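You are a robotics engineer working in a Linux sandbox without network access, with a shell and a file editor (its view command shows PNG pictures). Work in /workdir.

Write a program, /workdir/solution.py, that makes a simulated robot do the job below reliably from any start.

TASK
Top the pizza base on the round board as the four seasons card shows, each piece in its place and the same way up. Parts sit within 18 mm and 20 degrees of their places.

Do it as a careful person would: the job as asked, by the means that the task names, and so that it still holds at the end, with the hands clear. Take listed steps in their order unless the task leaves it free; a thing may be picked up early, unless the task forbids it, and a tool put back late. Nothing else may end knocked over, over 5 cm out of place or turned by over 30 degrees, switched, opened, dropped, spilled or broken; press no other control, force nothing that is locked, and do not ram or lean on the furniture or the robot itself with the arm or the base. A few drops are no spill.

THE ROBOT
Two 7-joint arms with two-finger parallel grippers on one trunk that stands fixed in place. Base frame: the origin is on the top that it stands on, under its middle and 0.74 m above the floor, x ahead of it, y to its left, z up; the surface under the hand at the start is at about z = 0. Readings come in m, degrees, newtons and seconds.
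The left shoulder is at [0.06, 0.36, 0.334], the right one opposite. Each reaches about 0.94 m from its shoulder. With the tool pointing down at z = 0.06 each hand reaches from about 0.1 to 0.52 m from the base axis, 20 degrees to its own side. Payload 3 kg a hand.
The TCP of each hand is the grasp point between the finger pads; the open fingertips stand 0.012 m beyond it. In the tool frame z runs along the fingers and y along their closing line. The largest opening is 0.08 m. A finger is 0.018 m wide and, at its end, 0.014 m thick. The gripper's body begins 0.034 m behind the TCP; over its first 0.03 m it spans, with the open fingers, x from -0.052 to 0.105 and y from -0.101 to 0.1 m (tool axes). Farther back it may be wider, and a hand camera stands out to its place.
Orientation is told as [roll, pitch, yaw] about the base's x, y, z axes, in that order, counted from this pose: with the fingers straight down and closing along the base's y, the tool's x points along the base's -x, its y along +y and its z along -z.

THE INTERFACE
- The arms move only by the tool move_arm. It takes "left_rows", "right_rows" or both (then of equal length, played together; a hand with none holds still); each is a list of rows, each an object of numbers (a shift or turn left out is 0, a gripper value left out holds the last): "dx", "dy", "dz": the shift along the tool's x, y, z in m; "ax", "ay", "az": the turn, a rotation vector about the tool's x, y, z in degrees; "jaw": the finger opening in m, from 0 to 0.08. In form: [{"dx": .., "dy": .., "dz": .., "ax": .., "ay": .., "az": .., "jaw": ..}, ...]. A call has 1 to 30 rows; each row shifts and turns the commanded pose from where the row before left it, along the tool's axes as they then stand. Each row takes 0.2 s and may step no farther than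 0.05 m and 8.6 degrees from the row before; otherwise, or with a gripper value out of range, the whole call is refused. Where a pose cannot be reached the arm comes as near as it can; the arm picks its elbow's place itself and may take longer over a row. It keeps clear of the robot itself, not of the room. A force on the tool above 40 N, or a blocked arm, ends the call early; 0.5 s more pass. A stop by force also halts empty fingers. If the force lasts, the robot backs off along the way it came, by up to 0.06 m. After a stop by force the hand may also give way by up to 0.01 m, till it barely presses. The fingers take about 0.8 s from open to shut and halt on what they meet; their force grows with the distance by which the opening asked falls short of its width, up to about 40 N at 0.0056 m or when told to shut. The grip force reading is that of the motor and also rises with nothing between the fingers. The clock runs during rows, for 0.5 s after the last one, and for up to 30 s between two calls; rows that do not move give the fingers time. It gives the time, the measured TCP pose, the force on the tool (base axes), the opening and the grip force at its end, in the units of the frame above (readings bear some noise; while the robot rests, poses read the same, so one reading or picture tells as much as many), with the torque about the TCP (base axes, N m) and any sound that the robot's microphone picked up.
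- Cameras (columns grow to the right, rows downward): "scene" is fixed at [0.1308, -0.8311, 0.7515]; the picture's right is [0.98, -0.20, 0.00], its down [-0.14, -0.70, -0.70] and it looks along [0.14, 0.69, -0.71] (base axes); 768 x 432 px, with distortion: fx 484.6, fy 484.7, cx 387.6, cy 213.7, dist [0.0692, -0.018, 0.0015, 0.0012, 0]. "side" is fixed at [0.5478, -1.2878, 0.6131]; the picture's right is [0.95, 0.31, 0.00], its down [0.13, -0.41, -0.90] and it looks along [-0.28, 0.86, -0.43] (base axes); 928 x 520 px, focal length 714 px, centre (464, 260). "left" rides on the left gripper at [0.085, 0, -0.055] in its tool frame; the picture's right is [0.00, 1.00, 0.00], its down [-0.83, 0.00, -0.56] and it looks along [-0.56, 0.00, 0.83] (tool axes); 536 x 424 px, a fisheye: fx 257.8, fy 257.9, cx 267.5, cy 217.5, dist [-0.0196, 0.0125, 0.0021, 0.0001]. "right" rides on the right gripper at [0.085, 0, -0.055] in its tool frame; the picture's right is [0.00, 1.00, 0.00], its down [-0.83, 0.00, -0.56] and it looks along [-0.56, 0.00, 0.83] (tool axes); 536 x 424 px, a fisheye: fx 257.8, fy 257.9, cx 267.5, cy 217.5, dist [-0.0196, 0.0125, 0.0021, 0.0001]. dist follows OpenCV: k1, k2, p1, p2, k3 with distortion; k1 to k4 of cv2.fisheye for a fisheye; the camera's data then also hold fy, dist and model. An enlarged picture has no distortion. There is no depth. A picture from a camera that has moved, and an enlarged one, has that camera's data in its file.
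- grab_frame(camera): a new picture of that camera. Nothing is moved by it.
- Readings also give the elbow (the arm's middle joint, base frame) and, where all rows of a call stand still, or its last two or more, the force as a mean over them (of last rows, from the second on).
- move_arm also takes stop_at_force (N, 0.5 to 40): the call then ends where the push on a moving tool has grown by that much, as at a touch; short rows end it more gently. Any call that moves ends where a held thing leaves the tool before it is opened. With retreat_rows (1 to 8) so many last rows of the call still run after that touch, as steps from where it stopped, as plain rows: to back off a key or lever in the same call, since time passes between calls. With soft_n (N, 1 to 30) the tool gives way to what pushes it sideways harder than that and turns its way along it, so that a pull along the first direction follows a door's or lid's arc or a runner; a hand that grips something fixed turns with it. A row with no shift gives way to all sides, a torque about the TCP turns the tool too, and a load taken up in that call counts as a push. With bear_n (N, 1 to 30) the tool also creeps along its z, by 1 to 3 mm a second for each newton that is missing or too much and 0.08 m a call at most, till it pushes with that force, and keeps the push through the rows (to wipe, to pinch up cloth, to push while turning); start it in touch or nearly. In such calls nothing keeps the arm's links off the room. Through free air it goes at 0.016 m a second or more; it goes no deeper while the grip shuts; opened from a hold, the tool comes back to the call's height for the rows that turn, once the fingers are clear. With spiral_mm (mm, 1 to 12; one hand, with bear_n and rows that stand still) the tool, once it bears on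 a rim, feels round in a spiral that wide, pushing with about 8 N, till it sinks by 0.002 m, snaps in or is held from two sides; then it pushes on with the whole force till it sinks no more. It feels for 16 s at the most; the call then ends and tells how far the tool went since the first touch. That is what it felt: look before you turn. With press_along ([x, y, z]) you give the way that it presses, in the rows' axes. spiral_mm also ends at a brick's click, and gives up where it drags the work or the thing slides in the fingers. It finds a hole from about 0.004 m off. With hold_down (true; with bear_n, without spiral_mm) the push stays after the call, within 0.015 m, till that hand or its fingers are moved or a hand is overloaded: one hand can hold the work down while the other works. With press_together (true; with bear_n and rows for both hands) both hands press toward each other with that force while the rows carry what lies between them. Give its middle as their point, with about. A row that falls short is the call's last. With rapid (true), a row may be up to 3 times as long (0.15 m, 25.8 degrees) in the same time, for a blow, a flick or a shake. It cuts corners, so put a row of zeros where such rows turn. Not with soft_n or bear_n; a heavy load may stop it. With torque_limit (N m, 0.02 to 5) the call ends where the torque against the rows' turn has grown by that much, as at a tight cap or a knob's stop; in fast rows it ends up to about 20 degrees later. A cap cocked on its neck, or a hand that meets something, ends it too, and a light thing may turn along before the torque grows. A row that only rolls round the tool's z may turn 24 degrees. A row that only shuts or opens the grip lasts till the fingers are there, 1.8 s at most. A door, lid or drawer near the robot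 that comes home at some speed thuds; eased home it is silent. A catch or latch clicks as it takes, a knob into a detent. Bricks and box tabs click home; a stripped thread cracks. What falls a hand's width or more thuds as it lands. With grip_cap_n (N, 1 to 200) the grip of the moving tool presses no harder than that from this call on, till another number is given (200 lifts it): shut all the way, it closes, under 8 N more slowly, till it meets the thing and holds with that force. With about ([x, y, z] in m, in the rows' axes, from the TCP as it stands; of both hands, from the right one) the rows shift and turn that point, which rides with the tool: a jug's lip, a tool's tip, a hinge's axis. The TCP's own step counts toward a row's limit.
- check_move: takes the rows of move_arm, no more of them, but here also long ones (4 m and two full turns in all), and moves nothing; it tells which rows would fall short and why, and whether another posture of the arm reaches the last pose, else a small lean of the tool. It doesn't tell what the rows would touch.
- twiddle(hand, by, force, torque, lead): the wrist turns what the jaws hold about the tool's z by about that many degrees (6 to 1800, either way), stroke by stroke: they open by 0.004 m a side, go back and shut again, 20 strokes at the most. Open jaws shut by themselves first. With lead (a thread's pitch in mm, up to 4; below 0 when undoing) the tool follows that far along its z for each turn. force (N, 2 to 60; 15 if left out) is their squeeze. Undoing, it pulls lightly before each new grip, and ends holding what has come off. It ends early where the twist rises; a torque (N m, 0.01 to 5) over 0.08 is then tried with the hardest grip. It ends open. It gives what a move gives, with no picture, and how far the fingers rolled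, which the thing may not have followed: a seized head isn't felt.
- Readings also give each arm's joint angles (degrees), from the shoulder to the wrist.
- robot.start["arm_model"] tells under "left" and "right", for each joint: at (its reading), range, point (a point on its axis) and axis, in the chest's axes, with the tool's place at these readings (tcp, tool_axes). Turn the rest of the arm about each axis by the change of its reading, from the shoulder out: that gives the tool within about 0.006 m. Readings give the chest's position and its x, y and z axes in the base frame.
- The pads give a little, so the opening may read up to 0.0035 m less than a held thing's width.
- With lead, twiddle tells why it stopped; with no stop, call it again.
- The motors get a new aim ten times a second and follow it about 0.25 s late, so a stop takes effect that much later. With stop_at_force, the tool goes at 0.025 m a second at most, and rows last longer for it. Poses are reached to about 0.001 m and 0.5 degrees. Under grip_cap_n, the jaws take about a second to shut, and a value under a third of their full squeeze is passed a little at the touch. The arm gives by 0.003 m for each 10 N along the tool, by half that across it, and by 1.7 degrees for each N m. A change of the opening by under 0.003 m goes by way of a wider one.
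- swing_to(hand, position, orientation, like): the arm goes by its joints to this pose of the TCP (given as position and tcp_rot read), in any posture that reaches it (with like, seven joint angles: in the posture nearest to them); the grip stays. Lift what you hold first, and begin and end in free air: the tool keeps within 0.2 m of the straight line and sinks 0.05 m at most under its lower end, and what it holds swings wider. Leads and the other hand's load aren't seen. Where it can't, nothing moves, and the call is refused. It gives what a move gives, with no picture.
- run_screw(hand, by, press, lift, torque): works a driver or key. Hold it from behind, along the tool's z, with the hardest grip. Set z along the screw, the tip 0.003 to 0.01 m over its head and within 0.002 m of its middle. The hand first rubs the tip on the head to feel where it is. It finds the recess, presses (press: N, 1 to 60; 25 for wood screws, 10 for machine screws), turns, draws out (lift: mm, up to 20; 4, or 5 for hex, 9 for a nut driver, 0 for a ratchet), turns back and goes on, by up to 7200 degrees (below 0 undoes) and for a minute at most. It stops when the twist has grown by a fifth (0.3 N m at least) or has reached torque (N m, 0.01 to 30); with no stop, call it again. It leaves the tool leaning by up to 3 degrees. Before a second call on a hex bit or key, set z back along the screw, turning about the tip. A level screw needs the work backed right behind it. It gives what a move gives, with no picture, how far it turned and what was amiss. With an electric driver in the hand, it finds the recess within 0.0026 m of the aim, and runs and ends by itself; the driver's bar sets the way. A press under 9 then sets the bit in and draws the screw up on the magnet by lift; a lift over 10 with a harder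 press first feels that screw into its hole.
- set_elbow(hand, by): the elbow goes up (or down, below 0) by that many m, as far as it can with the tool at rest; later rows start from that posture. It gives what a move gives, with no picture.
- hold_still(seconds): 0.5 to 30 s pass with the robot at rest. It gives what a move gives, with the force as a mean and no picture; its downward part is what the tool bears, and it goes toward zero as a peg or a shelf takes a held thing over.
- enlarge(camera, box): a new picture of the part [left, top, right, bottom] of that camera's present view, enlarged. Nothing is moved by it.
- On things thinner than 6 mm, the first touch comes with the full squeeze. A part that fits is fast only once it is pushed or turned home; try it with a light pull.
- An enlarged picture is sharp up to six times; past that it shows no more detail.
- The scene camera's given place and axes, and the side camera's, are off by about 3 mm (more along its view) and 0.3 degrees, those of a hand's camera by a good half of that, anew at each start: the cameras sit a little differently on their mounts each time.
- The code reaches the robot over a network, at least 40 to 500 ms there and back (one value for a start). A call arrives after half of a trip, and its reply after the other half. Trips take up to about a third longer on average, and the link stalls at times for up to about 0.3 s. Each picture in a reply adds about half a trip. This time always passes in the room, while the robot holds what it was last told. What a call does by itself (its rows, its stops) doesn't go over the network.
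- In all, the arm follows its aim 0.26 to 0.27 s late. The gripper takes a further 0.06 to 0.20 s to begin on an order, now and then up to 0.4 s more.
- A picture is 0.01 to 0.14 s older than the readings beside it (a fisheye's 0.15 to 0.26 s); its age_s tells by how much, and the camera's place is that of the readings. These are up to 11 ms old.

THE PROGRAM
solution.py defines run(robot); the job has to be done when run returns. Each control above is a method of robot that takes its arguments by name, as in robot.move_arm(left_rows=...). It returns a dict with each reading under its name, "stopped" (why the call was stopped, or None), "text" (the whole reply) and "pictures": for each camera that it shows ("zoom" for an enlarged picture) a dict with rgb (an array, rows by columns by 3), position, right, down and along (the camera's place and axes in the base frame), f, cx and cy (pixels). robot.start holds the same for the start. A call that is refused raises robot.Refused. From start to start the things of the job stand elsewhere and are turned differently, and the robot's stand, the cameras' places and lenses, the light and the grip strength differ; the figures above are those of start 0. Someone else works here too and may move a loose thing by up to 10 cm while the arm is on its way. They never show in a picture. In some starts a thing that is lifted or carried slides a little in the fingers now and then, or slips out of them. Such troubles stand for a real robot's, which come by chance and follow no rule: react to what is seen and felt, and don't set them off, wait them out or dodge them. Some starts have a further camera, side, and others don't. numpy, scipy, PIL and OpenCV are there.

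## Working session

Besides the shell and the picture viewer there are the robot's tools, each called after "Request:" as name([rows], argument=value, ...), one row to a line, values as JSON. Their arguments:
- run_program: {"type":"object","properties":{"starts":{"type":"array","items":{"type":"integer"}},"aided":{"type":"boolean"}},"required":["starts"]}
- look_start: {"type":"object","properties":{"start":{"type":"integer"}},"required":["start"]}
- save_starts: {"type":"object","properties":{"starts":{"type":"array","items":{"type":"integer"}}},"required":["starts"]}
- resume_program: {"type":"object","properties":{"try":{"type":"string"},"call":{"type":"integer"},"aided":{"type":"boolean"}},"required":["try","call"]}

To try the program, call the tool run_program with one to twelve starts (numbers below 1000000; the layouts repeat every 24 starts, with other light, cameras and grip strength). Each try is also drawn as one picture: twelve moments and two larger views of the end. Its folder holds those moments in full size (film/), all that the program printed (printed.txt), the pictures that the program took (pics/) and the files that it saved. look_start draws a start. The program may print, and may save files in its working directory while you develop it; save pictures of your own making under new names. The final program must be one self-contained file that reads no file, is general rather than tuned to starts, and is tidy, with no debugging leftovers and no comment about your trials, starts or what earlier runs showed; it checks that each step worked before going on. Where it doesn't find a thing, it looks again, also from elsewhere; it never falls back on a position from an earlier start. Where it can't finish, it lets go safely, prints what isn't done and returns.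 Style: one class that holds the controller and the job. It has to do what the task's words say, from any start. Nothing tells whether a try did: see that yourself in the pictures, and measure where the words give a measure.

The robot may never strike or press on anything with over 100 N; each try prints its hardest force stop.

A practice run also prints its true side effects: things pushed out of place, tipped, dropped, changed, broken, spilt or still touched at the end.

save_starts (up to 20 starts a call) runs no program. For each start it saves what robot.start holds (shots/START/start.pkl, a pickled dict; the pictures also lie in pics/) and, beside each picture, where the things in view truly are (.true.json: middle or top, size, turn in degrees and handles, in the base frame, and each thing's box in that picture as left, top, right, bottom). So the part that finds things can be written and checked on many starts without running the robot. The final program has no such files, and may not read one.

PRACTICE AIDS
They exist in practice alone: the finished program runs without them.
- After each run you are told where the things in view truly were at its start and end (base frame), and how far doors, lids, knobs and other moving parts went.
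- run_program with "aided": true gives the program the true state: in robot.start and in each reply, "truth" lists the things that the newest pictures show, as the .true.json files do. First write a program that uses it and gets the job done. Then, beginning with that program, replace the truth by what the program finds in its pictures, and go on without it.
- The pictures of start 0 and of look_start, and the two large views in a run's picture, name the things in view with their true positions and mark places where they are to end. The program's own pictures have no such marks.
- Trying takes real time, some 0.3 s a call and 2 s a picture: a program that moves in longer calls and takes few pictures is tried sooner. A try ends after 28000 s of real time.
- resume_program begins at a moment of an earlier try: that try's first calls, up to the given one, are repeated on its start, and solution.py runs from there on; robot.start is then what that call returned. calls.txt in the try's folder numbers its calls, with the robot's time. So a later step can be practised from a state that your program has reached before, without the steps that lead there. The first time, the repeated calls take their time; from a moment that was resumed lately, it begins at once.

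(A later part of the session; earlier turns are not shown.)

```bash
cd /workdir && for f in probe_jaw probe_mozz probe_mozz2 probe_wedge; do echo "#### $f"; cat tmp/$f.py; done; cat tmp/mstat.py; ls runs | cut -d_ -f1 | uniq -c | tr '\n' ' '
```

```text
#### probe_jaw
def run(robot):
    def mv(rows, **k):
        s = robot.move_arm(left_rows=rows, **k); return s
    def show(s, t): return '%.1fs %.1f/%.1f' % (s['t'] - t, s['left_finger_gap'] * 1000, s['left_grip_force'])
    sign = 1
    for cap, jaw in ((1, 0), (2, 0), (4, 0), (7, 0), (20, 0), (1, 0.01), (2, 0.01), (7, 0.01)):
        t = mv([{'jaw': 0.08}], grip_cap_n=200)['t']; t = mv([{'dz': 0.0}])['t']
        out = []
        for i in range(3):
            sign = -sign
            out.append(show(mv([{'dz': 0.002 * sign, 'jaw': jaw}], grip_cap_n=cap), t))
        print(cap, jaw, ' | '.join(out))
    for stepj, dz in ((0.001, 0), (0.001, 0.001), (0.0031, 0), (0.0031, 0.001)):
        t = mv([{'jaw': 0.06}], grip_cap_n=4)['t']; t = mv([{'dz': 0.0}])['t']
        s = mv([{'jaw': 0.06 - stepj * (i + 1), 'dz': dz * (-1) ** i} for i in range(8)])
        print('ramp', stepj, dz, show(s, t), show(mv([{'dz': 0.0}]), t))
    print(s['text'][:900])
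#### probe_mozz

class Probe(Dev):
    USE_TRUTH = True
    def run(self):
        self.find_pizza(); self.look(self.pizza.xy, 0.2)
        for hand in self.SIDES: self.trays[hand] = Record(xy=self.pizza.xy + (0, 0.26 * self.SIDES[hand]), angle=0)
        pieces = sorted((p for p in self.pieces if p.kind == 'mozzarella'), key=lambda p: -p.xy[1])
        for piece, mode in zip(pieces, '1230'):
            hand = 'left' if piece.xy[1] > self.pizza.xy[1] else 'right'
            self.work_with(hand)
            piece.floor = self.TRAY_Z
            out = [mode + ':']
            def note(tag=''):
                out.append('%s%.1f/%.1f%s' % (tag, self.gap(hand) * 1000, self.state[hand + '_grip_force'], '!' if self.state['stopped'] else ''))
            for i in range(6):
                plan = self.plan_transfer(hand, piece, piece.xy, 0)
                self.grips += [Record(hand=hand, xy=piece.xy, yaw=plan.take_yaw)] * 3
                pose = lambda z: self.grip_pose(plan.origin, z, plan.take_yaw, plan.lean)
                self.move(hand, self.route(hand, self.pose(hand), pose(0.03)), jaw=0.051); self.move(hand, [pose(plan.take_z)], step=0.005, stop_at_force=3)
                self.move(hand, [], jaw=0, grip_cap_n=1); note()
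                self.move(hand, [pose(0.05), pose(0.05) + (0.04, 0, 0, 0, 0), pose(0.05)], step=0.025, rest=12); note('^')
                self.move(hand, [pose(plan.take_z + 0.001)], step=0.01); out.append('%.1f;' % (self.gap(hand) * 1000))
                self.move(hand, [], jaw=0.044); self.move(hand, [pose(0.035)])
                T = self.robot.last.get('truth'); T = T['things'] if isinstance(T, dict) else T
                if self.gap(hand) and '^0.' in out[-2]: break
            print(' '.join(out))
        self.park(self.hand)

def run(robot):
    Probe(Logged(robot)).run()
#### probe_mozz2

import time
class Probe(Dev):
    USE_TRUTH = True
    def run(self):
        self.find_pizza(); self.look(self.pizza.xy, 0.2)
        for hand in self.SIDES: self.trays[hand] = Record(xy=self.pizza.xy + (0, 0.26 * self.SIDES[hand]), angle=0)
        pieces = sorted((p for p in self.pieces if p.kind == 'mozzarella'), key=lambda p: -p.xy[1])
        f = open('closures.txt', 'w')
        for n, piece in enumerate(pieces):
            hand = 'left' if piece.xy[1] > self.pizza.xy[1] else 'right'
            self.work_with(hand)
            piece.floor = self.TRAY_Z
            plan = self.plan_transfer(hand, piece, piece.xy, 0)
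            pose = lambda z: self.grip_pose(plan.origin, z, plan.take_yaw, plan.lean)
            self.move(hand, self.route(hand, self.pose(hand), pose(0.03)), jaw=0.051, grip_cap_n=200)
            self.move(hand, [pose(plan.take_z + 0.0005)], step=0.003, stop_at_force=3)
            def rd():
                dt = self.state['t'] - self.t0; self.t0 = self.state['t']
                return '%.1f:%.1f/%.1f' % (dt, self.gap(hand) * 1000, self.state[hand + '_grip_force'])
            sign = 1
            for i in range(10):
                self.move(hand, [], jaw=0.058); self.t0 = self.state['t']
                sign = -sign
                self.state = self.robot.move_arm(**{hand + '_rows': [{'dx': 0.0005 * sign, 'jaw': 0.0}]}, grip_cap_n=1)
                out = [rd()]
                time.sleep(3.0); self.t0 += 3
                for k in range(3):
                    sign = -sign
                    self.state = self.robot.move_arm(**{hand + '_rows': [{'dx': 0.0005 * sign}]})
                    out.append(rd())
                f.write('%s %d %s\n' % (hand, i, ' '.join(out))); f.flush()
                if self.gap(hand) < 0.030: break
            self.move(hand, [], jaw=0.044); self.move(hand, [pose(0.035)])
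        self.park(self.hand)

def run(robot):
    Probe(Logged(robot)).run()
#### probe_wedge

class Probe(Dev):
    USE_TRUTH = True
    def run(self):
        self.find_pizza(); self.look(self.pizza.xy, 0.2)
        for hand in self.SIDES: self.trays[hand] = Record(xy=self.pizza.xy + (0, 0.26 * self.SIDES[hand]), angle=0)
        pieces = sorted((p for p in self.pieces if p.kind == 'mozzarella'), key=lambda p: -p.xy[1])
        for piece, w in zip(pieces, (0.033, 0.0345, 0.033, 0.0345)):
            hand = 'left' if piece.xy[1] > self.pizza.xy[1] else 'right'
            self.work_with(hand)
            piece.floor = self.TRAY_Z
            out = ['%s %.1f:' % (hand, w * 1000)]
            def note(tag=''):
                out.append('%s%.1f/%.1f%s' % (tag, self.gap(hand) * 1000, self.state[hand + '_grip_force'], '!' if self.state['stopped'] else ''))
            plan = self.plan_transfer(hand, piece, piece.xy, 0)
            pose = lambda z: self.grip_pose(plan.origin, z, plan.take_yaw, plan.lean)
            for i in range(5):
                self.move(hand, self.route(hand, self.pose(hand), pose(0.03)) if i == 0 else [pose(0.03)], jaw=0.051, grip_cap_n=200)
                self.move(hand, [pose(plan.take_z)], step=0.005, stop_at_force=3)
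                self.move(hand, [], jaw=0.039); note('c')
                self.move(hand, [pose(0.024)], step=0.005)
                self.move(hand, [], jaw=w); note('w')
                self.move(hand, [pose(plan.take_z)], step=0.002, stop_at_force=6); note('v')
                out.append('dz%.1f Fz%.1f' % ((self.state[hand + '_position'][2] - pose(plan.take_z)[2]) * 1000, self.state[hand + '_contact_force'][2]))
                self.move(hand, [pose(0.05), pose(0.05) + (0.04, 0, 0, 0, 0), pose(0.05)], step=0.025, rest=6); note('^')
                T = self.robot.last.get('truth'); T = T['things'] if isinstance(T, dict) else T
                z = [t['centre'] for t in T if 'mozz' in t['name'] and np.hypot(*(np.array(t['centre'][:2]) - plan.origin)) < 0.03]
                out.append(str(z))
                self.move(hand, [pose(plan.take_z + 0.001)], step=0.01, stop_at_force=4); out.append('%.1f;\n   ' % (self.gap(hand) * 1000))
                self.move(hand, [], jaw=0.044); self.move(hand, [pose(0.035)])
            print(' '.join(out))
        self.park(self.hand)

def run(robot):
    Probe(Logged(robot)).run()
import glob,re,sys,numpy as np
rows=[]
for f in sorted(sum((glob.glob('runs/%s/log.txt'%a) for a in sys.argv[1:]),[])):
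    L=open(f).read().split('\n')
    for i,l in enumerate(L):
        if 'PLAN mozzarella' in l:
            p=l.split(); lean=float(p[p.index('lean')+1])
            cl=[];after=[];slip=False;z=None
            for m in L[i+1:i+45]:
                if 'let_go' in m or 'PLAN' in m: break
                if 'RECOVER' in m: slip='slipped' in m; break
                g=re.search(r'gap=(\S+) g=(\S+)',m)
                if not g: continue
                v=(float(g[1])*1000,float(g[2]))
                if 'move<shut' in m:
                    if 'cap' in m: cl.append(v); z=float(re.search(r'pos=\[.*, (.*?)\]',m)[1])
                elif cl: after.append(v)
            if cl and after: rows.append((f[5:-8],p[2],lean,z,cl,after,slip))
for hand in('left','right'):
  for lo,hi in((0,0),(6,18),(24,40)):
    R=[r for r in rows if r[1]==hand and lo<=r[2]<=hi]
    if not R: continue
    ok=[r for r in R if not r[6]]
    print(hand,lo,hi,'picks',len(R),'closures',sum(len(r[4]) for r in R),'slips',len(R)-len(ok))
    print('   ',' '.join('%.1f/%.1f'%v for v in sorted(min(r[5]) for r in ok)))
print()
S=sorted(rows,key=lambda r:(r[4][-1][1]>2.6,-r[4][-1][0]))
print(' | '.join('%.1f/%.1f>%s%s'%(*r[4][-1],','.join('%.1f'%a[0] for k,a in enumerate(r[5]) if k==0 or abs(a[0]-r[5][k-1][0])>0.6),' SLIP' if r[6] else '') for r in S))
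      1 004       1 005       4 006       1 007       1 008       1 009       1 010       1 011       1 012       1 013       8 014       2 015       1 016       1 017       2 018       3 019       2 020       1 021       3 022       2 023       3 024       4 025       1 026       2 027       4 028      12 029      10 030       2 032       6 033       2 034       3 035       2 036       1 037       1 038       6 039       3 040 
```

```bash
cd /workdir && python3 tmp/mstat.py '02[2-9]*' '030*' '038*' '039*' '040*'
```

```text
left 0 0 picks 72 closures 160 slips 5
    29.1/4.2 29.6/3.9 29.8/2.9 30.3/4.1 30.7/4.0 30.9/3.0 30.9/3.8 31.0/2.9 31.0/3.6 31.1/3.1 31.1/3.3 31.1/3.4 31.7/2.6 31.7/3.1 31.8/2.3 31.8/3.1 32.0/1.9 32.0/1.9 32.2/2.5 32.2/2.8 32.2/2.9 32.2/2.9 32.2/3.1 32.4/2.7 32.5/2.3 32.6/1.8 32.8/2.2 32.8/2.2 32.9/1.2 32.9/2.0 33.0/1.7 33.0/2.0 33.0/2.4 33.2/1.8 33.3/1.3 33.3/2.3 33.4/0.8 33.4/1.2 33.5/1.3 33.5/2.1 33.6/1.6 33.6/1.7 33.7/0.2 33.7/1.6 33.9/0.9 33.9/1.1 33.9/1.4 34.0/0.0 34.0/1.4 34.0/1.7 34.4/0.5 34.5/1.2 34.5/1.7 34.6/1.2 34.6/5.1 34.7/0.3 34.7/0.7 34.7/0.9 34.8/0.9 34.9/0.9 34.9/0.9 35.0/0.6 35.1/0.1 35.3/0.5 35.3/0.8 35.7/0.6 35.9/0.8
left 6 18 picks 7 closures 12 slips 0
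    31.7/3.6 31.9/3.3 32.7/2.4 33.6/1.4 34.2/0.7 34.5/1.5 35.2/1.1
left 24 40 picks 3 closures 8 slips 0
    33.0/1.8 34.3/1.4 35.1/0.6
right 0 0 picks 5 closures 15 slips 0
    31.3/2.5 34.6/0.9 34.9/1.2 35.1/1.1 35.4/0.8
right 6 18 picks 9 closures 18 slips 0
    32.2/2.6 32.8/1.6 32.8/2.7 33.6/1.7 33.9/0.7 33.9/1.2 33.9/1.8 34.4/0.9 34.9/0.6
right 24 40 picks 75 closures 203 slips 6
    27.9/4.1 31.2/2.9 31.2/3.8 31.3/3.2 31.4/2.9 31.6/1.0 31.7/3.4 31.8/3.1 31.9/2.1 31.9/2.4 31.9/3.1 31.9/16.4 32.1/2.6 32.1/2.7 32.1/2.7 32.1/3.3 32.3/3.0 32.4/2.7 32.5/2.3 32.5/3.0 32.6/2.0 32.6/2.5 32.7/2.1 32.7/2.3 32.7/2.5 32.8/2.9 32.8/3.4 32.9/2.2 32.9/2.3 33.1/2.5 33.3/1.8 33.3/1.9 33.3/2.2 33.5/1.3 33.6/2.0 33.7/1.9 33.7/2.7 33.8/1.9 33.9/0.8 33.9/0.9 33.9/1.1 33.9/1.7 33.9/1.8 34.0/1.4 34.0/2.0 34.1/1.7 34.1/2.0 34.3/0.9 34.3/1.3 34.4/0.7 34.4/1.0 34.5/0.5 34.5/0.7 34.6/1.2 34.7/0.7 34.7/0.8 34.8/0.9 34.9/0.9 35.0/1.2 35.2/1.0 35.2/1.2 35.3/0.4 35.3/0.7 35.4/0.9 35.4/0.9 35.7/0.6 35.7/0.8 35.8/0.8 35.8/0.8

36.5/0.4>19.8 SLIP | 36.5/0.7>30.9 | 36.4/0.4>35.1 | 36.3/1.0>35.3 | 36.2/1.7>36.2,23.3 SLIP | 36.1/0.6>35.1 | 36.1/1.0>32.5,31.6 | 36.1/0.6>32.7 | 35.9/0.9>35.9 | 35.9/1.6>35.8 | 35.8/0.5>21.7 SLIP | 35.8/1.6>35.8 | 35.7/0.9>35.7 | 35.7/1.6>35.7 | 35.7/1.6>35.7 | 35.6/0.7>35.4,34.0 | 35.5/1.8>35.5,34.6 | 35.4/0.3>35.4 | 35.4/1.4>35.4 | 35.4/1.6>35.3 | 35.4/1.6>35.4,34.5 | 35.4/1.2>35.4 | 35.4/1.6>35.3 | 35.3/1.6>35.3 | 35.3/1.7>35.2 | 35.3/1.6>34.9 | 35.3/1.7>35.2 | 35.2/2.3>35.0 | 35.0/1.7>35.0 | 35.0/1.8>35.1 | 35.0/2.0>35.2 | 34.9/1.1>34.9 | 34.9/1.3>34.9 | 34.9/1.0>23.3 SLIP | 34.9/0.9>23.5 SLIP | 34.9/1.0>34.9 | 34.9/1.0>34.9 | 34.8/1.6>34.8 | 34.8/1.0>34.8 | 34.8/1.0>34.7 | 34.7/0.6>34.6 | 34.7/1.4>34.7 | 34.7/0.9>34.7 | 34.7/1.1>34.7 | 34.7/1.3>22.1 SLIP | 34.6/1.4>34.5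 | 34.6/1.6>34.6 | 34.6/1.2>34.5 | 34.6/1.1>34.7 | 34.6/1.0>34.6 | 34.5/2.4>34.0 | 34.5/1.2>33.9 | 34.4/0.5>34.5 | 34.4/1.2>34.4 | 34.4/1.0>34.4 | 34.4/1.0>34.4 | 34.4/1.1>34.4 | 34.3/1.0>34.3 | 34.3/1.7>34.5 | 34.3/1.8>34.3 | 34.2/0.0>31.9,32.5 | 34.2/1.6>34.2 | 34.1/2.0>33.9 | 34.0/1.1>33.3 | 34.0/1.1>33.9 | 34.0/2.1>33.6 | 33.9/2.1>33.9 | 33.9/1.3>33.9 | 33.9/1.2>33.9 | 33.8/1.3>33.8 | 33.7/1.4>34.0 | 33.7/1.7>33.7 | 33.6/1.4>32.7 | 33.5/1.8>33.6 | 33.4/0.7>33.4 | 33.4/1.2>33.9 | 33.4/1.2>31.2,32.1 | 33.3/1.6>33.3 | 33.2/1.9>33.9 | 33.1/2.3>33.0 | 33.1/2.6>31.4 | 32.9/1.8>32.9 | 32.5/2.4>32.5 | 31.8/0.8>31.7 | 31.0/0.1>31.8 | 30.9/1.8>32.9 | 35.4/5.6>34.0 | 35.3/6.7>24.6 SLIP | 35.2/7.3>22.7 SLIP | 35.2/7.6>33.5 | 35.1/5.7>33.0 | 35.0/3.6>34.3 | 35.0/6.6>33.3 | 34.9/6.7>21.2 SLIP | 34.9/4.5>33.7 | 34.8/5.3>34.1 | 34.8/6.3>33.9 | 34.8/3.3>34.1 | 34.8/4.0>34.3 | 34.7/5.6>32.8 | 34.7/6.0>27.3 SLIP | 34.7/3.6>33.9 | 34.6/3.4>34.0 | 34.5/5.5>33.6 | 34.5/9.1>33.0 | 34.5/3.8>33.8 | 34.4/3.9>33.1 | 34.3/6.3>33.3 | 34.2/3.6>33.7 | 34.2/4.2>33.5 | 34.1/5.0>33.3 | 34.1/7.3>34.1 | 34.1/5.1>32.6 | 34.0/3.6>32.1 | 33.9/8.4>33.2 | 33.8/3.9>32.6 | 33.8/3.3>32.0 | 33.7/5.2>32.2 | 33.7/6.8>32.2 | 33.6/8.2>32.9 | 33.6/3.1>33.7 | 33.6/3.0>32.6 | 33.5/4.6>29.6 | 33.4/7.4>32.7 | 33.4/7.7>32.1 | 33.4/7.6>32.8 | 33.4/4.9>31.8 | 33.3/8.5>31.1 | 33.3/4.1>32.8 | 33.2/6.3>32.4 | 33.1/13.0>31.1 | 33.1/6.3>32.2 | 33.1/3.2>33.5 | 33.1/4.4>32.8 | 33.0/6.0>32.3 | 33.0/2.9>33.0 | 32.9/4.7>32.7 | 32.9/6.0>32.1 | 32.9/10.7>32.9 | 32.8/7.6>31.8 | 32.8/4.6>32.8 | 32.8/2.9>32.8 | 32.7/5.2>32.7,15.7 SLIP | 32.7/6.8>31.8 | 32.7/10.4>32.4 | 32.6/5.9>32.0 | 32.6/4.3>31.4 | 32.6/9.7>33.9 | 32.6/5.3>32.1 | 32.5/2.8>32.5 | 32.5/7.7>32.2 | 32.5/6.4>32.6 | 32.3/4.7>32.1 | 32.2/6.6>30.9 | 32.2/15.1>30.7 | 32.2/4.8>31.9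 | 32.1/3.1>31.9 | 32.1/8.4>30.3 | 32.0/9.4>31.7 | 32.0/12.0>27.9 | 31.8/7.7>31.0 | 31.8/13.4>29.1 | 31.7/10.8>31.3 | 31.7/11.0>32.5 | 31.7/7.3>32.2 | 31.6/14.5>31.1 | 31.6/5.7>31.2 | 31.6/8.1>31.7 | 31.4/12.7>29.8 | 31.1/3.6>31.0 | 30.9/7.5>31.9
```

```bash
cd /workdir && for d in runs/00[5-9]* runs/01[0-3]* runs/032_start112 runs/033_start112; do echo "## $d"; head -c 1500 $d/printed.txt; echo; done 2>/dev/null | cut -c1-420 | head -90
```

```text
## runs/005_start0
right [ 0.35 -0.5   0.3 ] err [ 0.1 -1.9 -0.1] z 0.2999 [0.1, -0.2, 0.1] gap 0.08 0.1 F [0.2, -1.0, -0.3] t 1.3 None
left [ 0.35 -0.1   0.1 ] err [0.8 1.5 2.3] z 0.1023 [-0.1, -0.2, 0.1] gap 0.0002 27.5 F [-0.1, -0.4, 0.4] t 3.8 None
sauce left [ 0.3144 -0.144   0.015 ] err [-0.3  0.  17.1] z 0.0321 [-0.1, -0.1, 0.1] gap 0.0002 27.2 F [0.7, 0.3, 0.1] t 8.2 stopped in row 12 (left hand): the force on the tool changed by as much as was asked; the commanded pose now lies on the row's line, as far along as the tool got
t: 8.2
left_position: [0.3141, -0.144, 0.0321]
left_tcp_rot: [-0.1, -0.1, 0.1]
left_contact_force: [0.7, 0.3, 0.1]
left_moment: [-0.02, -0.01, -0.04]
left_finger_gap: 0.0002
left_grip_force: 27.2
left_joint angles: [28.3, 39.7, 32.5, 119.9, -40.9, 31.7, 90.8]
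left_elbow: [0.2637, 0.1987, 0.5323]
right_position: [0.3509, -0.5015, 0.3]
right_tcp_rot: [0.0, 0.0, 0.0]
right_contact_force: [-0.1, 0.9, -0.4]
right_moment: [-0.01, 0.02, 0.0]
right_finger_gap: 0.08
right_grip_force: 0.1
right_joint angles: [-19.1, -39.8, -6.7, 159.9, -5.0, 59.8, -21.9]
right_elbow: [-0.0753, -0.3215, 0.6279]
left joints allow a turn about the tool's z of: [310.0, -90.0]
chest position: [0.0001, 0.0001, 0.334]
chest axes: [[1.0, 0.0, 0.0], [0.0, 1.0, 0.0], [0.0, 0.0, 1.0]]
stopped in row 12 (left hand): the force on the tool changed by as much as was asked; the commanded pose now lies on the row's line, as far along as the tool got
left [ 0.3144 -0.144   0.062 ] err [-0.1 -1.1 -0.3] z 0.061
## runs/006_start19

## runs/006_start21

## runs/006_start5

## runs/006_start7

## runs/007_start0

## runs/008_start0
mozzarella [-32.  32.] left {'cost': 2.75, 'width': 0.037, 'opening': 0.051, 'take_yaw': 0.0, 'lay_yaw': 0.0, 'hold': 0.005, 'lay_z': 0.038}
   gap 0.0324 3.6 z 0.0258 None
Traceback (most recent call last):
  File "solution.py", line 567, in run
    Dev(robot).run()
    ~~~~~~~~~~~~~~^^
  File "solution.py", line 530, in run
    self.pieces.remove(piece)
    ~~~~~~~~~~~~~~~~~~^^^^^^^
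ValueError: The truth value of an array with more than one element is ambiguous. Use a.any() or a.all()

## runs/009_start0
mozzarella [-32.  32.] left {'cost': 2.75, 'width': 0.037, 'opening': 0.051, 'take_yaw': 0.0, 'lay_yaw': 0.0, 'hold': 0.005, 'lay_z': 0.038}
   gap 0.0325 4.0 z 0.0248 None
   lay 0.0287 [ 0.  -0.2  0.5] None
   open 0.0341 [-0.6, 0.2, 0.7]
mozzarella [32. 32.] left {'cost': 2.8673, 'width': 0.037, 'opening': 0.051, 'take_yaw': 0.0, 'lay_yaw': 0.0, 'hold': 0.005, 'lay_z': 0.038}
   gap 0.0329 10.2 z 0.0245 None
   lay 0.0308 [-0.4  0.1 -0.1] None
   open 0.0359 [-0.2, 0.5, -0.3]
SETBACK the right hand stopped on its way: None
SETBACK the right hand stopped on its way: None
sausage [ 63. -63.] right {'cost': 0.24, 'width': 0.03, 'opening': 0.044, 'take_yaw': 0.0, 'lay_yaw': -36.0, 'hold': 0.002, 'lay_z': 0.0345}
   gap 0.028 7.7 z 0.0227 None
   lay 0.028 [-0.5  1.5  0.1] stopped in row 6 (right hand): the force on the tool changed by as much as was asked; the commanded pose now lies on the row's line, as far along as the tool got
   open 0.033 [0.8, 0.4, -0.1]
sausage [ 85. -26.] right {'cost': 3.1781, 'width': 0.03, 'opening': 0.044, 'take_yaw': 0.0, 'lay_yaw': 12.0, 'hold': 0.006, 'lay_z': 0.0385}
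   gap 0.0276 7.9 z 0.0256 None
   lay 0.0276 [-0.3 -1.4 -0.6] None
   open 0.0326 [-0.6, -0.8, -0.2]
sausage [ 26. -85.] right {'cost': 3.491, 'width': 0.03, 'opening': 0.044, 'take_yaw': 0.0, 'lay_yaw': 80.0, 'hold': 0.006, 'lay_z': 0.0385}
   gap 0.028 7.9 z 0.0249 None
   lay 0.0278 [-0.5 -1.7  0. ] None
   open 0.0329 [0.4, -0.2, -0.4]
olive [64. 63.] left {'cost': 8.0833, 'w
## runs/010_start0
{'stopped': None, 'text': "right hand would fall short: row 1, 2 (row 1: the arm would meet the robot's body; short by 0.108 m and 0.0 degrees; no clear posture reaches the last pose from here; it does with the tool turned by [0.0, 30.0, 0.0] degrees about the base axes)", 'right hand would fall short': "row 1, 2 (row 1: the arm would meet the robot's body; short by 0.108 m and 0.0 degrees; no clear posture reaches t
(0.294, -0.412) 0 right hand would fall short: row 1, 2 (row 1: the arm would meet the robot's body; short by 0.05 m and 9.0 degrees; another posture of the arm reaches the last pose)
(0.294, -0.412) 10 right hand would fall short: row 1, 2 (row 1: the arm would meet the robot's body; short by 0.019 m and 5.0 degrees; another posture of the arm reaches the last pose)
(0.294, -0.412) 20 every row is in reach
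(0.294, -0.412) 30 every row is in reach
(0.31, -0.39) 0 right hand would fall short: row 1, 2 (row 1: the arm would meet the robot's body; short by 0.049 m and 4.0 degrees; another posture of the arm reaches the last pose)
(0.31, -0.39) 10 right hand would fall short: row 2 (row 2: the arm would meet the robot's body; short by 0.035 m and 0.0 degrees; another posture of the arm reaches the last pose)
(0.31, -0.39) 20 every row is in reach
(0.31, -0.39) 30 every row is in reach
(0.228, -0.413) 0 right hand would fall short: row 1, 2 (row 1: th
## runs/011_start0

## runs/012_start0
```

```bash
cd /workdir && for d in runs/014* runs/015* runs/016* runs/017* runs/018* runs/020* runs/021* runs/022*  runs/032* runs/033_start112 runs/033_start1012; do if grep -qE "[0-9]/[0-9]" $d/printed.txt; then echo "## $d"; head -c 1300 $d/printed.txt; echo; fi; done 2>/dev/null | cut -c1-330 | head -120
```

```text
## runs/020_start112
l cap 1 jaw 0: 1.5s 34.6/8.2 32.9/1.8 32.9/2.2 32.9/2.2 up 32.9/2.5 dn 32.9/2.1 [3]32.9/1.7 [4]29.6/0.2 [5]28.3/4.7 [6]28.3/5.3 [7]28.3/4.9 [8]28.0/5.7 [10]26.7/7.3 [12]24.7/9.7
l cap 2 jaw 0: 1.7s 33.5/5.2 32.6/2.6 32.6/2.8 32.6/2.8 up 32.6/2.5 dn 32.6/2.5 [3]32.6/2.5 [4]32.6/2.8 [5]31.9/3.6 [6]31.9/3.4 [7]31.0/4.2 [8]30.7/5.5 [10]29.2/7.6 [12]27.7/11.4
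r cap 2 jaw 0.0315: 2.3s 33.4/4.5 32.7/2.3 32.7/3.1 32.7/2.8 up 32.7/2.5 dn 32.7/2.4 [3]32.7/2.7 [4]32.7/2.3 [5]29.0/11.1 [6]28.3/6.0 [7]28.3/6.5 [8]28.3/6.5 [10]27.5/8.4 [12]27.2/9.7
r cap 3 jaw 0: 2.3s 32.0/6.1 31.8/3.5 31.8/4.2 31.8/4.0 up 31.8/3.8 dn 31.8/4.1 [3]31.8/4.0 [4]31.8/3.8 [5]31.8/3.5 [6]31.8/3.7 [7]30.0/5.5 [8]30.0/4.9 [10]27.6/7.6 [12]25.6/9.4

## runs/020_start71
l cap 1 jaw 0: 1.7s 36.3/0.9 30.4/7.3 28.0/7.7 29.0/3.8 up 29.6/3.6 dn 29.5/4.0 [3]29.5/4.6 [4]29.5/4.3 [5]29.5/3.8 [6]29.5/4.4 [7]29.0/5.0 [8]28.5/6.3 [10]27.6/7.8 [12]26.7/8.9
l cap 2 jaw 0: 2.2s 33.8/1.2 33.8/1.9 33.8/1.0 33.8/1.7 up 29.3/0.1! dn 0.7/0.2! [3]0.0/4.0 [4]0.0/4.8 [5]0.0/4.3 [6]0.0/4.6 [7]0.0/4.2 [8]0.0/4.0 [10]0.0/4.1 [12]0.0/4.4
r cap 2 jaw 0.0315: 1.5s 33.8/5.8 32.9/2.5 33.0/2.8 33.0/3.1 up 33.0/3.0 dn 33.0/2.3 [3]33.0/2.7 [4]33.0/3.0 [5]29.0/5.2 [6]28.5/5.5 [7]28.5/5.9 [8]28.5/5.3 [10]27.8/7.2 [12]25.7/8.6
r cap 3 jaw 0: 1.7s 35.2/2.7 35.1/2.2 35.1/1.9 35.1/2.6 up 35.2/1.4 dn 24.5/0.1! [3]0.2/28.7 [4]0.2/28.9 [5]0.2/28.5 [6]0.2/28.8 [7]0.2/28.5 [8]0.2/28.9 [10]0.2/29.1 [12]0.2/28.6

## runs/021_start112
1 0 1.5s 63.8/0.0 | 2.4s 48.9/0.0 | 3.3s 36.6/0.2
2 0 1.5s 64.0/0.0 | 2.4s 51.9/0.0 | 3.3s 36.6/0.0
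4 0 1.5s 65.8/0.1 | 2.4s 51.5/0.0 | 3.3s 38.9/0.1
7 0 1.5s 63.1/0.0 | 2.4s 49.7/0.2 | 3.3s 37.6/0.2
20 0 1.4s 49.7/0.0 | 2.3s 27.2/0.1 | 3.3s 2.9/0.2
1 0.01 1.4s 63.5/0.0 | 2.3s 51.2/0.1 | 3.2s 36.5/0.0
2 0.01 1.4s 65.5/0.1 | 2.5s 50.4/0.1 | 3.5s 35.2/0.2
7 0.01 1.4s 63.8/0.1 | 2.3s 51.6/0.1 | 3.2s 37.0/0.1
ramp 0.001 0 2.4s 52.0/0.1 3.3s 52.0/0.1
ramp 0.001 0.001 2.8s 51.8/0.2 3.7s 51.8/0.1
ramp 0.0031 0 2.9s 33.9/0.0 4.3s 33.9/0.0
ramp 0.0031 0.001 2.3s 34.6/0.1 3.2s 34.6/0.1
t: 66.2
left_position: [0.5872, -0.0314, 0.3199]
left_tcp_rot: [0.0, -0.1, -0.2]
left_contact_force: [0.0, -0.1, 0.3]
left_moment: [0.0, -0.03, -0.04]
left_finger_gap: 0.0346
left_grip_force: 0.1
left_joint angles: [32.4, 19.6, 4.9, 93.9, -1.9, 66.5, 37.6]
left_elbow: [0.2142, 0.258, 0.6015]
right_position: [0.3953, -0.5404, 0.2936]
right_tcp_rot: [0.0, 0.0, 0.0]
right_contact_force: [-1.1, 0.6, -0.5]
right_moment: [0.02, 0.02, -0.02]
right_finger_gap: 0.0802
right_grip_force: 0.1
right_joint angles: [-29.2, -26.8, 1.0, 151.8, 0.5, 55.0, -28.7]
right_elbow: [-0.0025, -0.3239, 0.6524]
left joints allow a turn about the tool's z of: [270.0, -80.0]
chest position: [0.0, 0.0001, 0.3341]
chest axes: [[1.0, 0.0, 0
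## runs/022_start112
A 31.7/0.0! 26.8/19.0 31.3/1.0 31.5/0.7 33.7/0.0 32.8/0.2 32.9/0.1 26.3/17.0
B 36.3/0.1! ^32.2/0.0 30.6/1.8 ^32.7/0.1 32.2/0.6 ^32.2/0.3 35.2/0.0 ^32.3/0.8 25.7/12.6 ^32.1/0.1 32.3/1.6 ^32.2/1.2 34.1/0.1 ^33.7/0.0 31.8/1.2 ^31.8/0.3
C 30.2/2.5! 30.3/2.0 30.3/0.6 32.0/0.0! 30.3/0.1! 30.1/1.6 29.7/2.0 29.9/0.0!
D 32.5/0.6 ^32.5/0.4 31.8/0.9 ^32.1/0.1 33.6/0.1 ^31.8/0.0 32.0/0.4 ^32.0/0.3 32.1/0.4 ^32.1/0.6 35.3/0.1 ^32.2/0.1 34.0/0.1 ^31.9/0.1 31.6/0.1 ^31.6/0.5

## runs/022_start41
A 33.1/2.8 32.4/7.7 32.0/2.3 31.6/1.8! 31.4/1.2 31.1/1.2! 31.5/1.4! 32.0/1.7
B 32.6/3.0 ^32.6/3.2 36.2/0.1 ^32.3/1.8 31.9/1.8! ^31.9/1.9 32.2/2.6 ^32.2/1.4 31.8/0.0! ^32.1/0.6 37.2/0.1! ^34.7/0.0 32.3/0.1 ^34.1/0.0 33.9/0.0 ^32.0/0.1
C 31.1/5.6 31.7/4.4 30.6/5.4 30.5/4.7 30.5/2.5 24.7/12.9! 31.2/4.0! 29.6/0.0
D 32.4/1.1 ^32.3/0.8 34.0/0.0 ^36.1/0.2 31.4/2.2 ^32.1/0.7! 32.1/7.4 ^32.0/0.1 32.2/0.6 ^32.2/1.0 33.2/0.0 ^33.1/0.1 30.4/2.2 ^32.3/0.1 31.7/0.5 ^31.7/0.2

## runs/022_start71
A 43.5/0.1! 31.9/3.5 32.3/7.8 32.0/1.7 33.3/0.0 30.7/4.6 32.8/0.1 30.9/5.6
B 32.3/0.6 ^32.3/0.7 32.0/1.2 ^32.0/0.2! 33.0/9.6 ^31.8/0.0 33.6/0.0 ^33.6/0.0 33.4/0.0 ^31.4/0.0 32.7/0.1 ^32.7/0.0 32.6/0.1 ^32.6/0.0 31.5/0.3 ^31.5/0.3
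C 30.7/3.4 29.9/2.8 33.3/0.1! 30.0/0.0 30.3/0.2 30.6/0.2 30.5/0.1 30.7/0.0
D 32.9/2.4 ^32.9/3.0 32.5/3.1! ^32.4/3.1 33.4/5.7 ^32.8/2.9 32.6/2.9 ^32.6/2.6 31.8/0.1! ^32.3/0.5 32.1/1.5 ^31.5/1.0! 35.3/0.0! ^32.6/0.1 32.5/1.1 ^32.3/0.5

## runs/032_start112
left 33.0: c39.0/0.0 w32.8/0.1 v32.8/0.0! dz11.1 Fz1.2 ^32.8/0.0 [[0.254, 0.114, 0.015]] 32.8;
    c39.0/0.1 w33.1/0.1 v33.6/1.1! dz9.4 Fz1.5 ^33.0/0.1 [[0.254, 0.114, 0.014]] 33.0;
    c39.3/0.0 w32.8/0.1 v33.3/1.3! dz9.2 Fz1.9 ^33.0/0.1 [[0.255, 0.115, 0.014]] 33.0;
    c38.8/0.1 w33.0/0.0 v33.0/0.1! dz10.7 Fz0.2 ^33.0/0.1 [[0.255, 0.114, 0.014]] 33.0;
    c39.1/0.0 w33.1/0.1 v33.1/0.0! dz11.0 Fz0.8 ^33.1/0.1 [[0.255, 0.114, 0.014]] 33.1;
   
left 34.5: c39.0/0.0 w33.9/0.1 v34.5/1.9! dz8.5 Fz3.6 ^33.9/0.1 [[0.247, 0.05, 0.015]] 33.9;
    c39.0/0.0 w34.1/0.1 v34.1/0.0! dz10.9 Fz-0.1 ^34.1/0.1 [[0.247, 0.049, 0.015]] 34.1;
    c38.9/0.1 w34.2/0.1 v34.2/0.1! dz9.9 Fz0.9 ^34.2/0.0 [[0.246, 0.048, 0.014]] 34.2;
    c38.8/0.1 w33.9/0.2 v34.4/1.2! dz8.9 Fz0.9 ^34.0/0.0 [[0.245, 0.052, 0.014]] 34.1;
    c39.1/0.0 w34.3/0.1 v34.4/1.3! dz8.7 Fz1.3 ^34.6/0.0 [[0.245, 0.05, 0.014]] 34.4;
   
right 33.0: c38.8/0.0 w32.8/0.1 v32.8/0.0! dz9.5 Fz1.8 ^32.8/0.1 [[0.251, -0.391, 0.015]] 32.8;
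    c38.9/0.0 w33.2/0.1 v33.2/0.0! dz9.9 Fz0.7 ^33.2/0.0 [[0.251, -0.393, 0.015]] 33.2;
    c39.2/0.0 w32.7/0.1 v32.7/0.0! dz9.9 Fz1.5 ^32.7/0.0 [[0.252, -0.392, 0.015]] 32.7;
    c39.0/0.0 w33.0/0.1 v33.2/0.6! dz9.9 Fz0.3 ^33.1/0.0 [[0.252, -0.393, 0.015]] 33.1;
    c39.3/0.0 w32.9/0.1 v32.9/0.1! dz10.7 Fz0
## runs/032_start71
left 33.0: c39.1/0.1 w33.0/0.1 v33.5/1.7! dz8.3 Fz2.5 ^33.1/0.0 [[0.192, 0.087, 0.015]] 33.5;
    c39.1/0.1 w33.2/0.1 v33.2/0.2! dz9.9 Fz0.7 ^33.2/0.0 [[0.192, 0.088, 0.015]] 33.2;
    c39.0/0.0 w32.9/0.0 v33.3/2.4! dz8.5 Fz3.3 ^32.6/0.0 [[0.191, 0.087, 0.015]] 32.6;
    c39.0/0.1 w32.8/0.0 v32.9/0.3! dz9.3 Fz0.7 ^32.8/0.0 [[0.192, 0.087, 0.015]] 32.8;
    c38.7/0.1 w32.9/0.1 v32.7/0.2! dz10.5 Fz0.7 ^32.6/0.1 [[0.191, 0.086, 0.015]] 32.6;
   
left 34.5: c38.6/0.1 w34.6/0.1 v34.7/1.8! dz8.0 Fz1.3 ^34.4/0.1 [] 34.4;
    c38.7/0.1 w34.3/0.1 v34.3/0.0 dz1.0 Fz0.4 ^34.3/0.1 [] 34.3;
    c38.5/0.1 w34.9/0.1 v34.9/0.2 dz1.3 Fz-0.5 ^34.9/0.0 [] 34.9;
    c38.5/0.1 w34.8/0.1 v34.8/0.1 dz1.9 Fz0.2 ^34.8/0.0 [] 34.8;
    c38.4/0.0 w34.5/0.1 v34.5/0.0 dz1.5 Fz-0.1 ^34.5/0.1 [] 34.5;
   
right 33.0: c39.4/0.1 w33.3/0.0 v33.3/0.1! dz10.9 Fz-0.5 ^33.3/0.1 [[0.262, -0.406, 0.015]] 33.3;
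    c38.8/0.1 w32.8/0.2 v33.1/0.6! dz7.5 Fz0.7 ^33.2/0.1 [[0.258, -0.406, 0.014]] 33.2;
    c39.3/0.1 w32.9/0.0 v32.9/0.1! dz4.9 Fz-0.3 ^32.9/0.1 [[0.252, -0.406, 0.014]] 32.9;
    c38.9/0.1 w32.9/0.0 v32.9/0.0! dz2.1 Fz0.5 ^32.9/0.0 [[0.246, -0.406, 0.014]] 33.3;
    c38.9/0.0 w33.0/0.1 v33.3/0.0 dz0.9 Fz0.5 ^33.2/0.0 [[0.244, -0.406, 0.014]] 33.1;
   
right 34.5: c39.0/0.0 w34.3/0.1 v34.5/0.6 dz1.5 Fz1.8 ^34.1/
```

```bash
cd /workdir && ls runs/039_start112 | grep -v '^p[0-9]'; ls runs/030_start1012 | grep -v '^p[0-9]'; grep -E -A22 "PLAN mozz" runs/030_start1012/log.txt | grep -E "PLAN|shut|let_go|lower|view|RECOVER" | sed -e 's/q=\[.*\] {/{/' -e 's/move_arm move<//' -e 's/rot=\[[^]]*\]//' -e 's/pos=\[[^]]*\]//'| grep -v grab | cut -c1-120 | head -60; for d in runs/036*; do echo $d; head -22 $d/closures.txt; done
```

```text
calls.txt
film
film.png
log.txt
pics
printed.txt
solution.py
calls.txt
film.png
log.txt
printed.txt
solution.py
   PLAN mozzarella left [0.249 0.035] cost 2.2 lean 0 hold 0.002 take_yaw 0 lay_yaw 0 lay_z 0.026
27 shut<take<take t=54.5 left rows=1   F=[-0.3, -0.1, -0.4] gap=0.0333 g=8.5 {'grip_cap_n': 1}
28 go<travel<view t=58.6 left rows=16   F=[-0.2, 1.0, -0.3] gap=0.0311 g=4.2 {}
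30 go<travel<lower t=61.0 left rows=4   F=[0.0, -0.7, -0.6] gap=0.0311 g=3.6 {}
31 lower<lay<transfer t=63.6 left rows=7   F=[0.0, 1.2, 0.3] gap=0.0311 g=3.4 {'stop_at_force': 2.5} STOP stopped in row
32 let_go<lay<transfer t=65.1 left rows=1   F=[0.0, 1.0, -0.3] gap=0.0411 g=0.2 {}
33 let_go<lay<transfer t=66.6 left rows=3   F=[-0.2, -0.4, 0.6] gap=0.0411 g=0.0 {}
34 go<travel<view t=68.4 left rows=5   F=[-0.7, -0.3, 0.9] gap=0.0602 g=0.1 {}
37 go<travel<view t=75.6 right rows=8   F=[-0.1, 0.8, -0.7] gap=0.0602 g=0.0 {}
   PLAN mozzarella right [ 0.232 -0.421] cost 5.15 lean 30 hold 0.002 take_yaw -16 lay_yaw -40 lay_z 0.0225
42 shut<take<take t=84.9 right rows=1   F=[-0.8, 1.2, -0.1] gap=0.0352 g=0.2 {'grip_cap_n': 1}
43 shut<take<take t=86.2 right rows=1   F=[0.1, -0.1, 0.2] gap=0.0512 g=0.1 {}
44 shut<take<take t=88.2 right rows=1   F=[-0.3, -0.2, -0.1] gap=0.0355 g=0.7 {'grip_cap_n': 1}
45 shut<take<take t=89.7 right rows=1   F=[-0.3, 0.5, 0.2] gap=0.0514 g=0.1 {}
46 shut<take<take t=92.5 right rows=1   F=[0.5, 0.3, 1.9] gap=0.0359 g=0.9 {'grip_cap_n': 1}
47 shut<take<take t=93.8 right rows=1   F=[0.9, -0.3, -0.9] gap=0.0507 g=0.0 {}
48 shut<take<take t=96.5 right rows=1   F=[-0.8, 0.5, 1.2] gap=0.0347 g=1.1 {'grip_cap_n': 1}
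49 go<travel<view t=100.6 right rows=16   F=[0.5, -0.8, 0.2] gap=0.0347 g=0.8 {}
51 go<travel<lower t=103.2 right rows=4   F=[-0.1, 0.0, 0.2] gap=0.0347 g=1.2 {}
52 lower<lay<transfer t=105.5 right rows=7   F=[0.2, -0.6, 0.3] gap=0.0347 g=1.3 {'stop_at_force': 2.5}
53 let_go<lay<transfer t=106.7 right rows=1   F=[-0.1, 0.0, 0.5] gap=0.0407 g=0.0 {}
54 let_go<lay<transfer t=108.2 right rows=3   F=[-0.6, 1.3, -0.2] gap=0.0407 g=0.1 {}
55 go<travel<view t=110.5 right rows=7   F=[0.3, 1.1, 0.0] gap=0.0600 g=0.1 {}
   PLAN mozzarella left [0.249 0.099] cost 2.2 lean 0 hold 0.002 take_yaw 0 lay_yaw 0 lay_z 0.026
64 shut<take<take t=128.1 left rows=1   F=[0.0, -0.2, 0.2] gap=0.0354 g=0.8 {'grip_cap_n': 1}
65 shut<take<take t=129.5 left rows=1   F=[0.3, -0.1, 0.4] gap=0.0514 g=0.1 {}
66 shut<take<take t=132.0 left rows=1   F=[0.0, 0.3, 0.6] gap=0.0358 g=0.3 {'grip_cap_n': 1}
67 shut<take<take t=133.3 left rows=1   F=[-0.1, 0.6, -0.1] gap=0.0507 g=0.1 {}
68 shut<take<take t=135.9 left rows=1   F=[-0.3, -0.6, 0.0] gap=0.0335 g=4.6 {'grip_cap_n': 1}
69 go<travel<view t=141.2 left rows=19   F=[0.7, 1.3, -0.3] gap=0.0296 g=3.9 {}
71 go<travel<lower t=143.5 left rows=3   F=[-0.4, 0.1, 0.4] gap=0.0298 g=3.2 {}
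72 lower<lay<transfer t=145.8 left rows=7   F=[0.0, -0.4, 0.2] gap=0.0298 g=3.3 {'stop_at_force': 2.5}
73 let_go<lay<transfer t=147.1 left rows=1   F=[0.3, -0.3, 0.1] gap=0.0409 g=0.0 {}
74 let_go<lay<transfer t=148.5 left rows=3   F=[0.3, 0.8, -0.4] gap=0.0409 g=0.1 {}
75 go<travel<view t=150.4 left rows=5   F=[-0.4, -0.7, -0.1] gap=0.0597 g=0.0 {}
   PLAN mozzarella right [ 0.229 -0.485] cost 4.48 lean 30 hold 0.002 take_yaw -4 lay_yaw -40 lay_z 0.0225
84 shut<take<take t=167.8 right rows=1   F=[0.6, -0.1, 1.0] gap=0.0354 g=1.6 {'grip_cap_n': 1}
85 go<travel<view t=172.5 right rows=19   F=[0.2, 0.0, -0.1] gap=0.0353 g=0.9 {}
87 go<travel<lower t=175.1 right rows=3   F=[-0.6, -0.5, -0.3] gap=0.0353 g=0.4 {}
88 lower<lay<transfer t=177.7 right rows=7   F=[1.0, -0.1, 0.2] gap=0.0353 g=1.6 {'stop_at_force': 2.5} STOP stopped in 
89 let_go<lay<transfer t=178.9 right rows=1   F=[0.8, 0.2, 0.4] gap=0.0411 g=0.1 {}
90 let_go<lay<transfer t=180.4 right rows=3   F=[0.5, -0.2, 0.2] gap=0.0411 g=0.1 {}
91 go<travel<view t=182.7 right rows=7   F=[0.3, -0.1, 0.8] gap=0.0601 g=0.0 {}
93 go<travel<view t=187.1 right rows=11   F=[-0.1, -0.3, -0.4] gap=0.0601 g=0.1 {}
runs/036_start1012
left 0 2.8:35.2/1.3 1.1:35.5/1.0 1.0:35.5/0.5 1.1:35.5/1.5
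left 1 2.7:35.5/1.2 1.0:35.5/0.9 1.1:35.5/0.9 1.1:35.5/0.7
left 2 2.6:36.8/0.5 1.1:32.7/2.7 1.1:32.7/3.3 1.0:32.7/3.2
left 3 2.7:36.7/0.5 1.0:33.5/1.9 1.1:33.5/2.0 1.1:33.5/1.3
left 4 2.5:36.5/0.8 1.1:36.5/1.0 1.6:34.7/1.0 1.0:34.7/1.5
left 5 3.3:33.8/4.8 1.0:29.5/3.2 1.1:30.1/4.0 1.1:30.3/3.6
left 6 2.7:33.6/0.8 1.1:33.7/0.9 1.0:33.7/0.8 1.1:33.7/0.6
left 7 2.9:32.8/1.4 1.0:32.8/0.7 1.1:32.8/1.2 1.0:32.8/1.2
left 8 2.9:33.9/0.7 1.6:30.0/3.4 1.0:29.9/3.3 1.1:29.9/3.6
left 0 2.7:35.8/0.4 1.1:31.2/4.0 1.0:31.6/4.1 1.1:31.6/3.5
left 1 4.1:30.6/3.8 1.1:31.3/4.2 1.7:31.6/3.6 1.1:31.7/3.1
left 2 2.8:34.8/1.2 1.1:34.8/1.3 1.1:34.8/1.1 1.0:34.8/1.2
left 3 3.4:34.7/1.2 1.1:34.6/1.0 1.3:34.6/0.5 1.1:34.6/0.5
left 4 3.5:33.0/1.3 1.1:32.6/2.2 1.1:32.6/2.6 1.0:32.6/2.2
left 5 3.2:33.2/5.2 1.6:29.3/4.3 1.0:29.8/3.5 1.6:30.2/3.1
left 6 3.8:31.8/2.3 1.1:31.7/2.0 1.0:31.7/1.4 1.1:31.7/1.6
left 7 3.7:30.6/9.2 1.1:30.1/3.3 1.0:30.1/3.6 1.7:30.0/3.6
left 8 3.6:30.3/9.1 1.1:30.4/3.1 1.1:30.4/3.5 1.0:30.4/2.8
left 9 2.9:33.6/0.5 1.1:29.9/3.3 1.0:30.0/3.5 1.6:30.3/3.9
right 0 2.9:35.1/1.5 1.1:35.1/1.2 1.1:35.1/1.1 1.1:35.1/1.2
right 1 2.7:35.1/0.8 1.1:35.1/0.8 1.1:35.2/1.2 1.0:35.2/1.0
right 2 2.7:36.4/0.7 1.0:31.7/3.5 1.1:31.8/4.0 1.1:31.8/3.6
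runs/036_start71
left 0 2.7:34.5/1.0 0.9:34.5/1.3 0.9:34.5/1.0 0.9:34.5/1.0
left 1 2.5:33.9/0.8 0.9:33.9/1.2 0.9:33.9/1.2 0.9:33.9/1.3
left 2 2.4:33.4/3.8 0.9:32.5/1.9 0.9:32.5/1.6 0.9:32.5/1.6
left 3 2.5:33.8/1.0 0.9:33.8/1.2 0.9:33.8/0.9 0.9:33.8/0.8
left 4 2.5:34.0/0.8 0.9:34.0/1.0 0.9:34.0/0.6 0.9:34.0/0.9
left 5 2.7:35.3/1.0 0.9:34.6/1.0 0.9:34.6/0.8 0.9:34.6/1.1
left 6 3.7:31.0/11.5 0.9:29.6/3.5 0.9:29.6/3.8 0.9:29.6/4.1
left 0 2.9:34.7/0.8 0.9:34.7/1.2 0.9:34.7/0.1 0.9:34.7/0.8
left 1 3.0:33.4/5.2 0.8:32.3/2.0 1.0:32.3/1.7 0.9:32.3/2.7
left 2 2.7:33.6/5.1 0.9:32.4/1.5 0.9:32.4/2.1 0.9:32.4/2.0
left 3 2.9:33.9/1.5 0.9:33.9/1.4 0.9:33.9/1.3 0.9:33.9/0.9
left 4 2.5:34.4/0.9 0.9:34.4/0.8 0.9:34.4/0.9 0.9:34.4/0.8
left 5 2.5:33.7/1.3 1.0:33.7/1.4 0.9:33.7/1.3 0.9:33.7/1.6
left 6 2.5:34.6/1.2 0.9:34.6/0.7 0.9:34.6/1.2 0.9:34.6/1.1
left 7 2.3:34.5/6.1 0.9:32.2/2.6 0.9:32.2/2.2 0.9:32.2/2.4
left 8 2.9:33.9/0.9 0.9:33.9/1.4 0.9:33.9/1.7 0.9:33.9/1.1
left 9 2.5:34.7/0.6 0.9:31.3/3.6 0.9:31.3/2.7 0.9:31.3/3.7
right 0 2.5:35.2/1.5 0.9:35.0/1.7 0.9:35.0/1.0 0.9:35.0/1.4
right 1 2.7:34.8/5.1 0.9:33.8/2.0 0.9:33.8/1.8 0.9:33.8/2.0
right 2 2.2:35.8/0.8 0.9:36.1/0.4 1.0:36.1/0.6 0.9:36.1/0.8
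right 3 3.3:33.2/4.7 0.9:32.6/2.9 0.9:32.7/3.5 0.9:32.7/2.6
right 4 2.6:34.4/2.9 1.0:34.0/1.7 0.9:34.0/2.0 0.9:34.0/1.5
```

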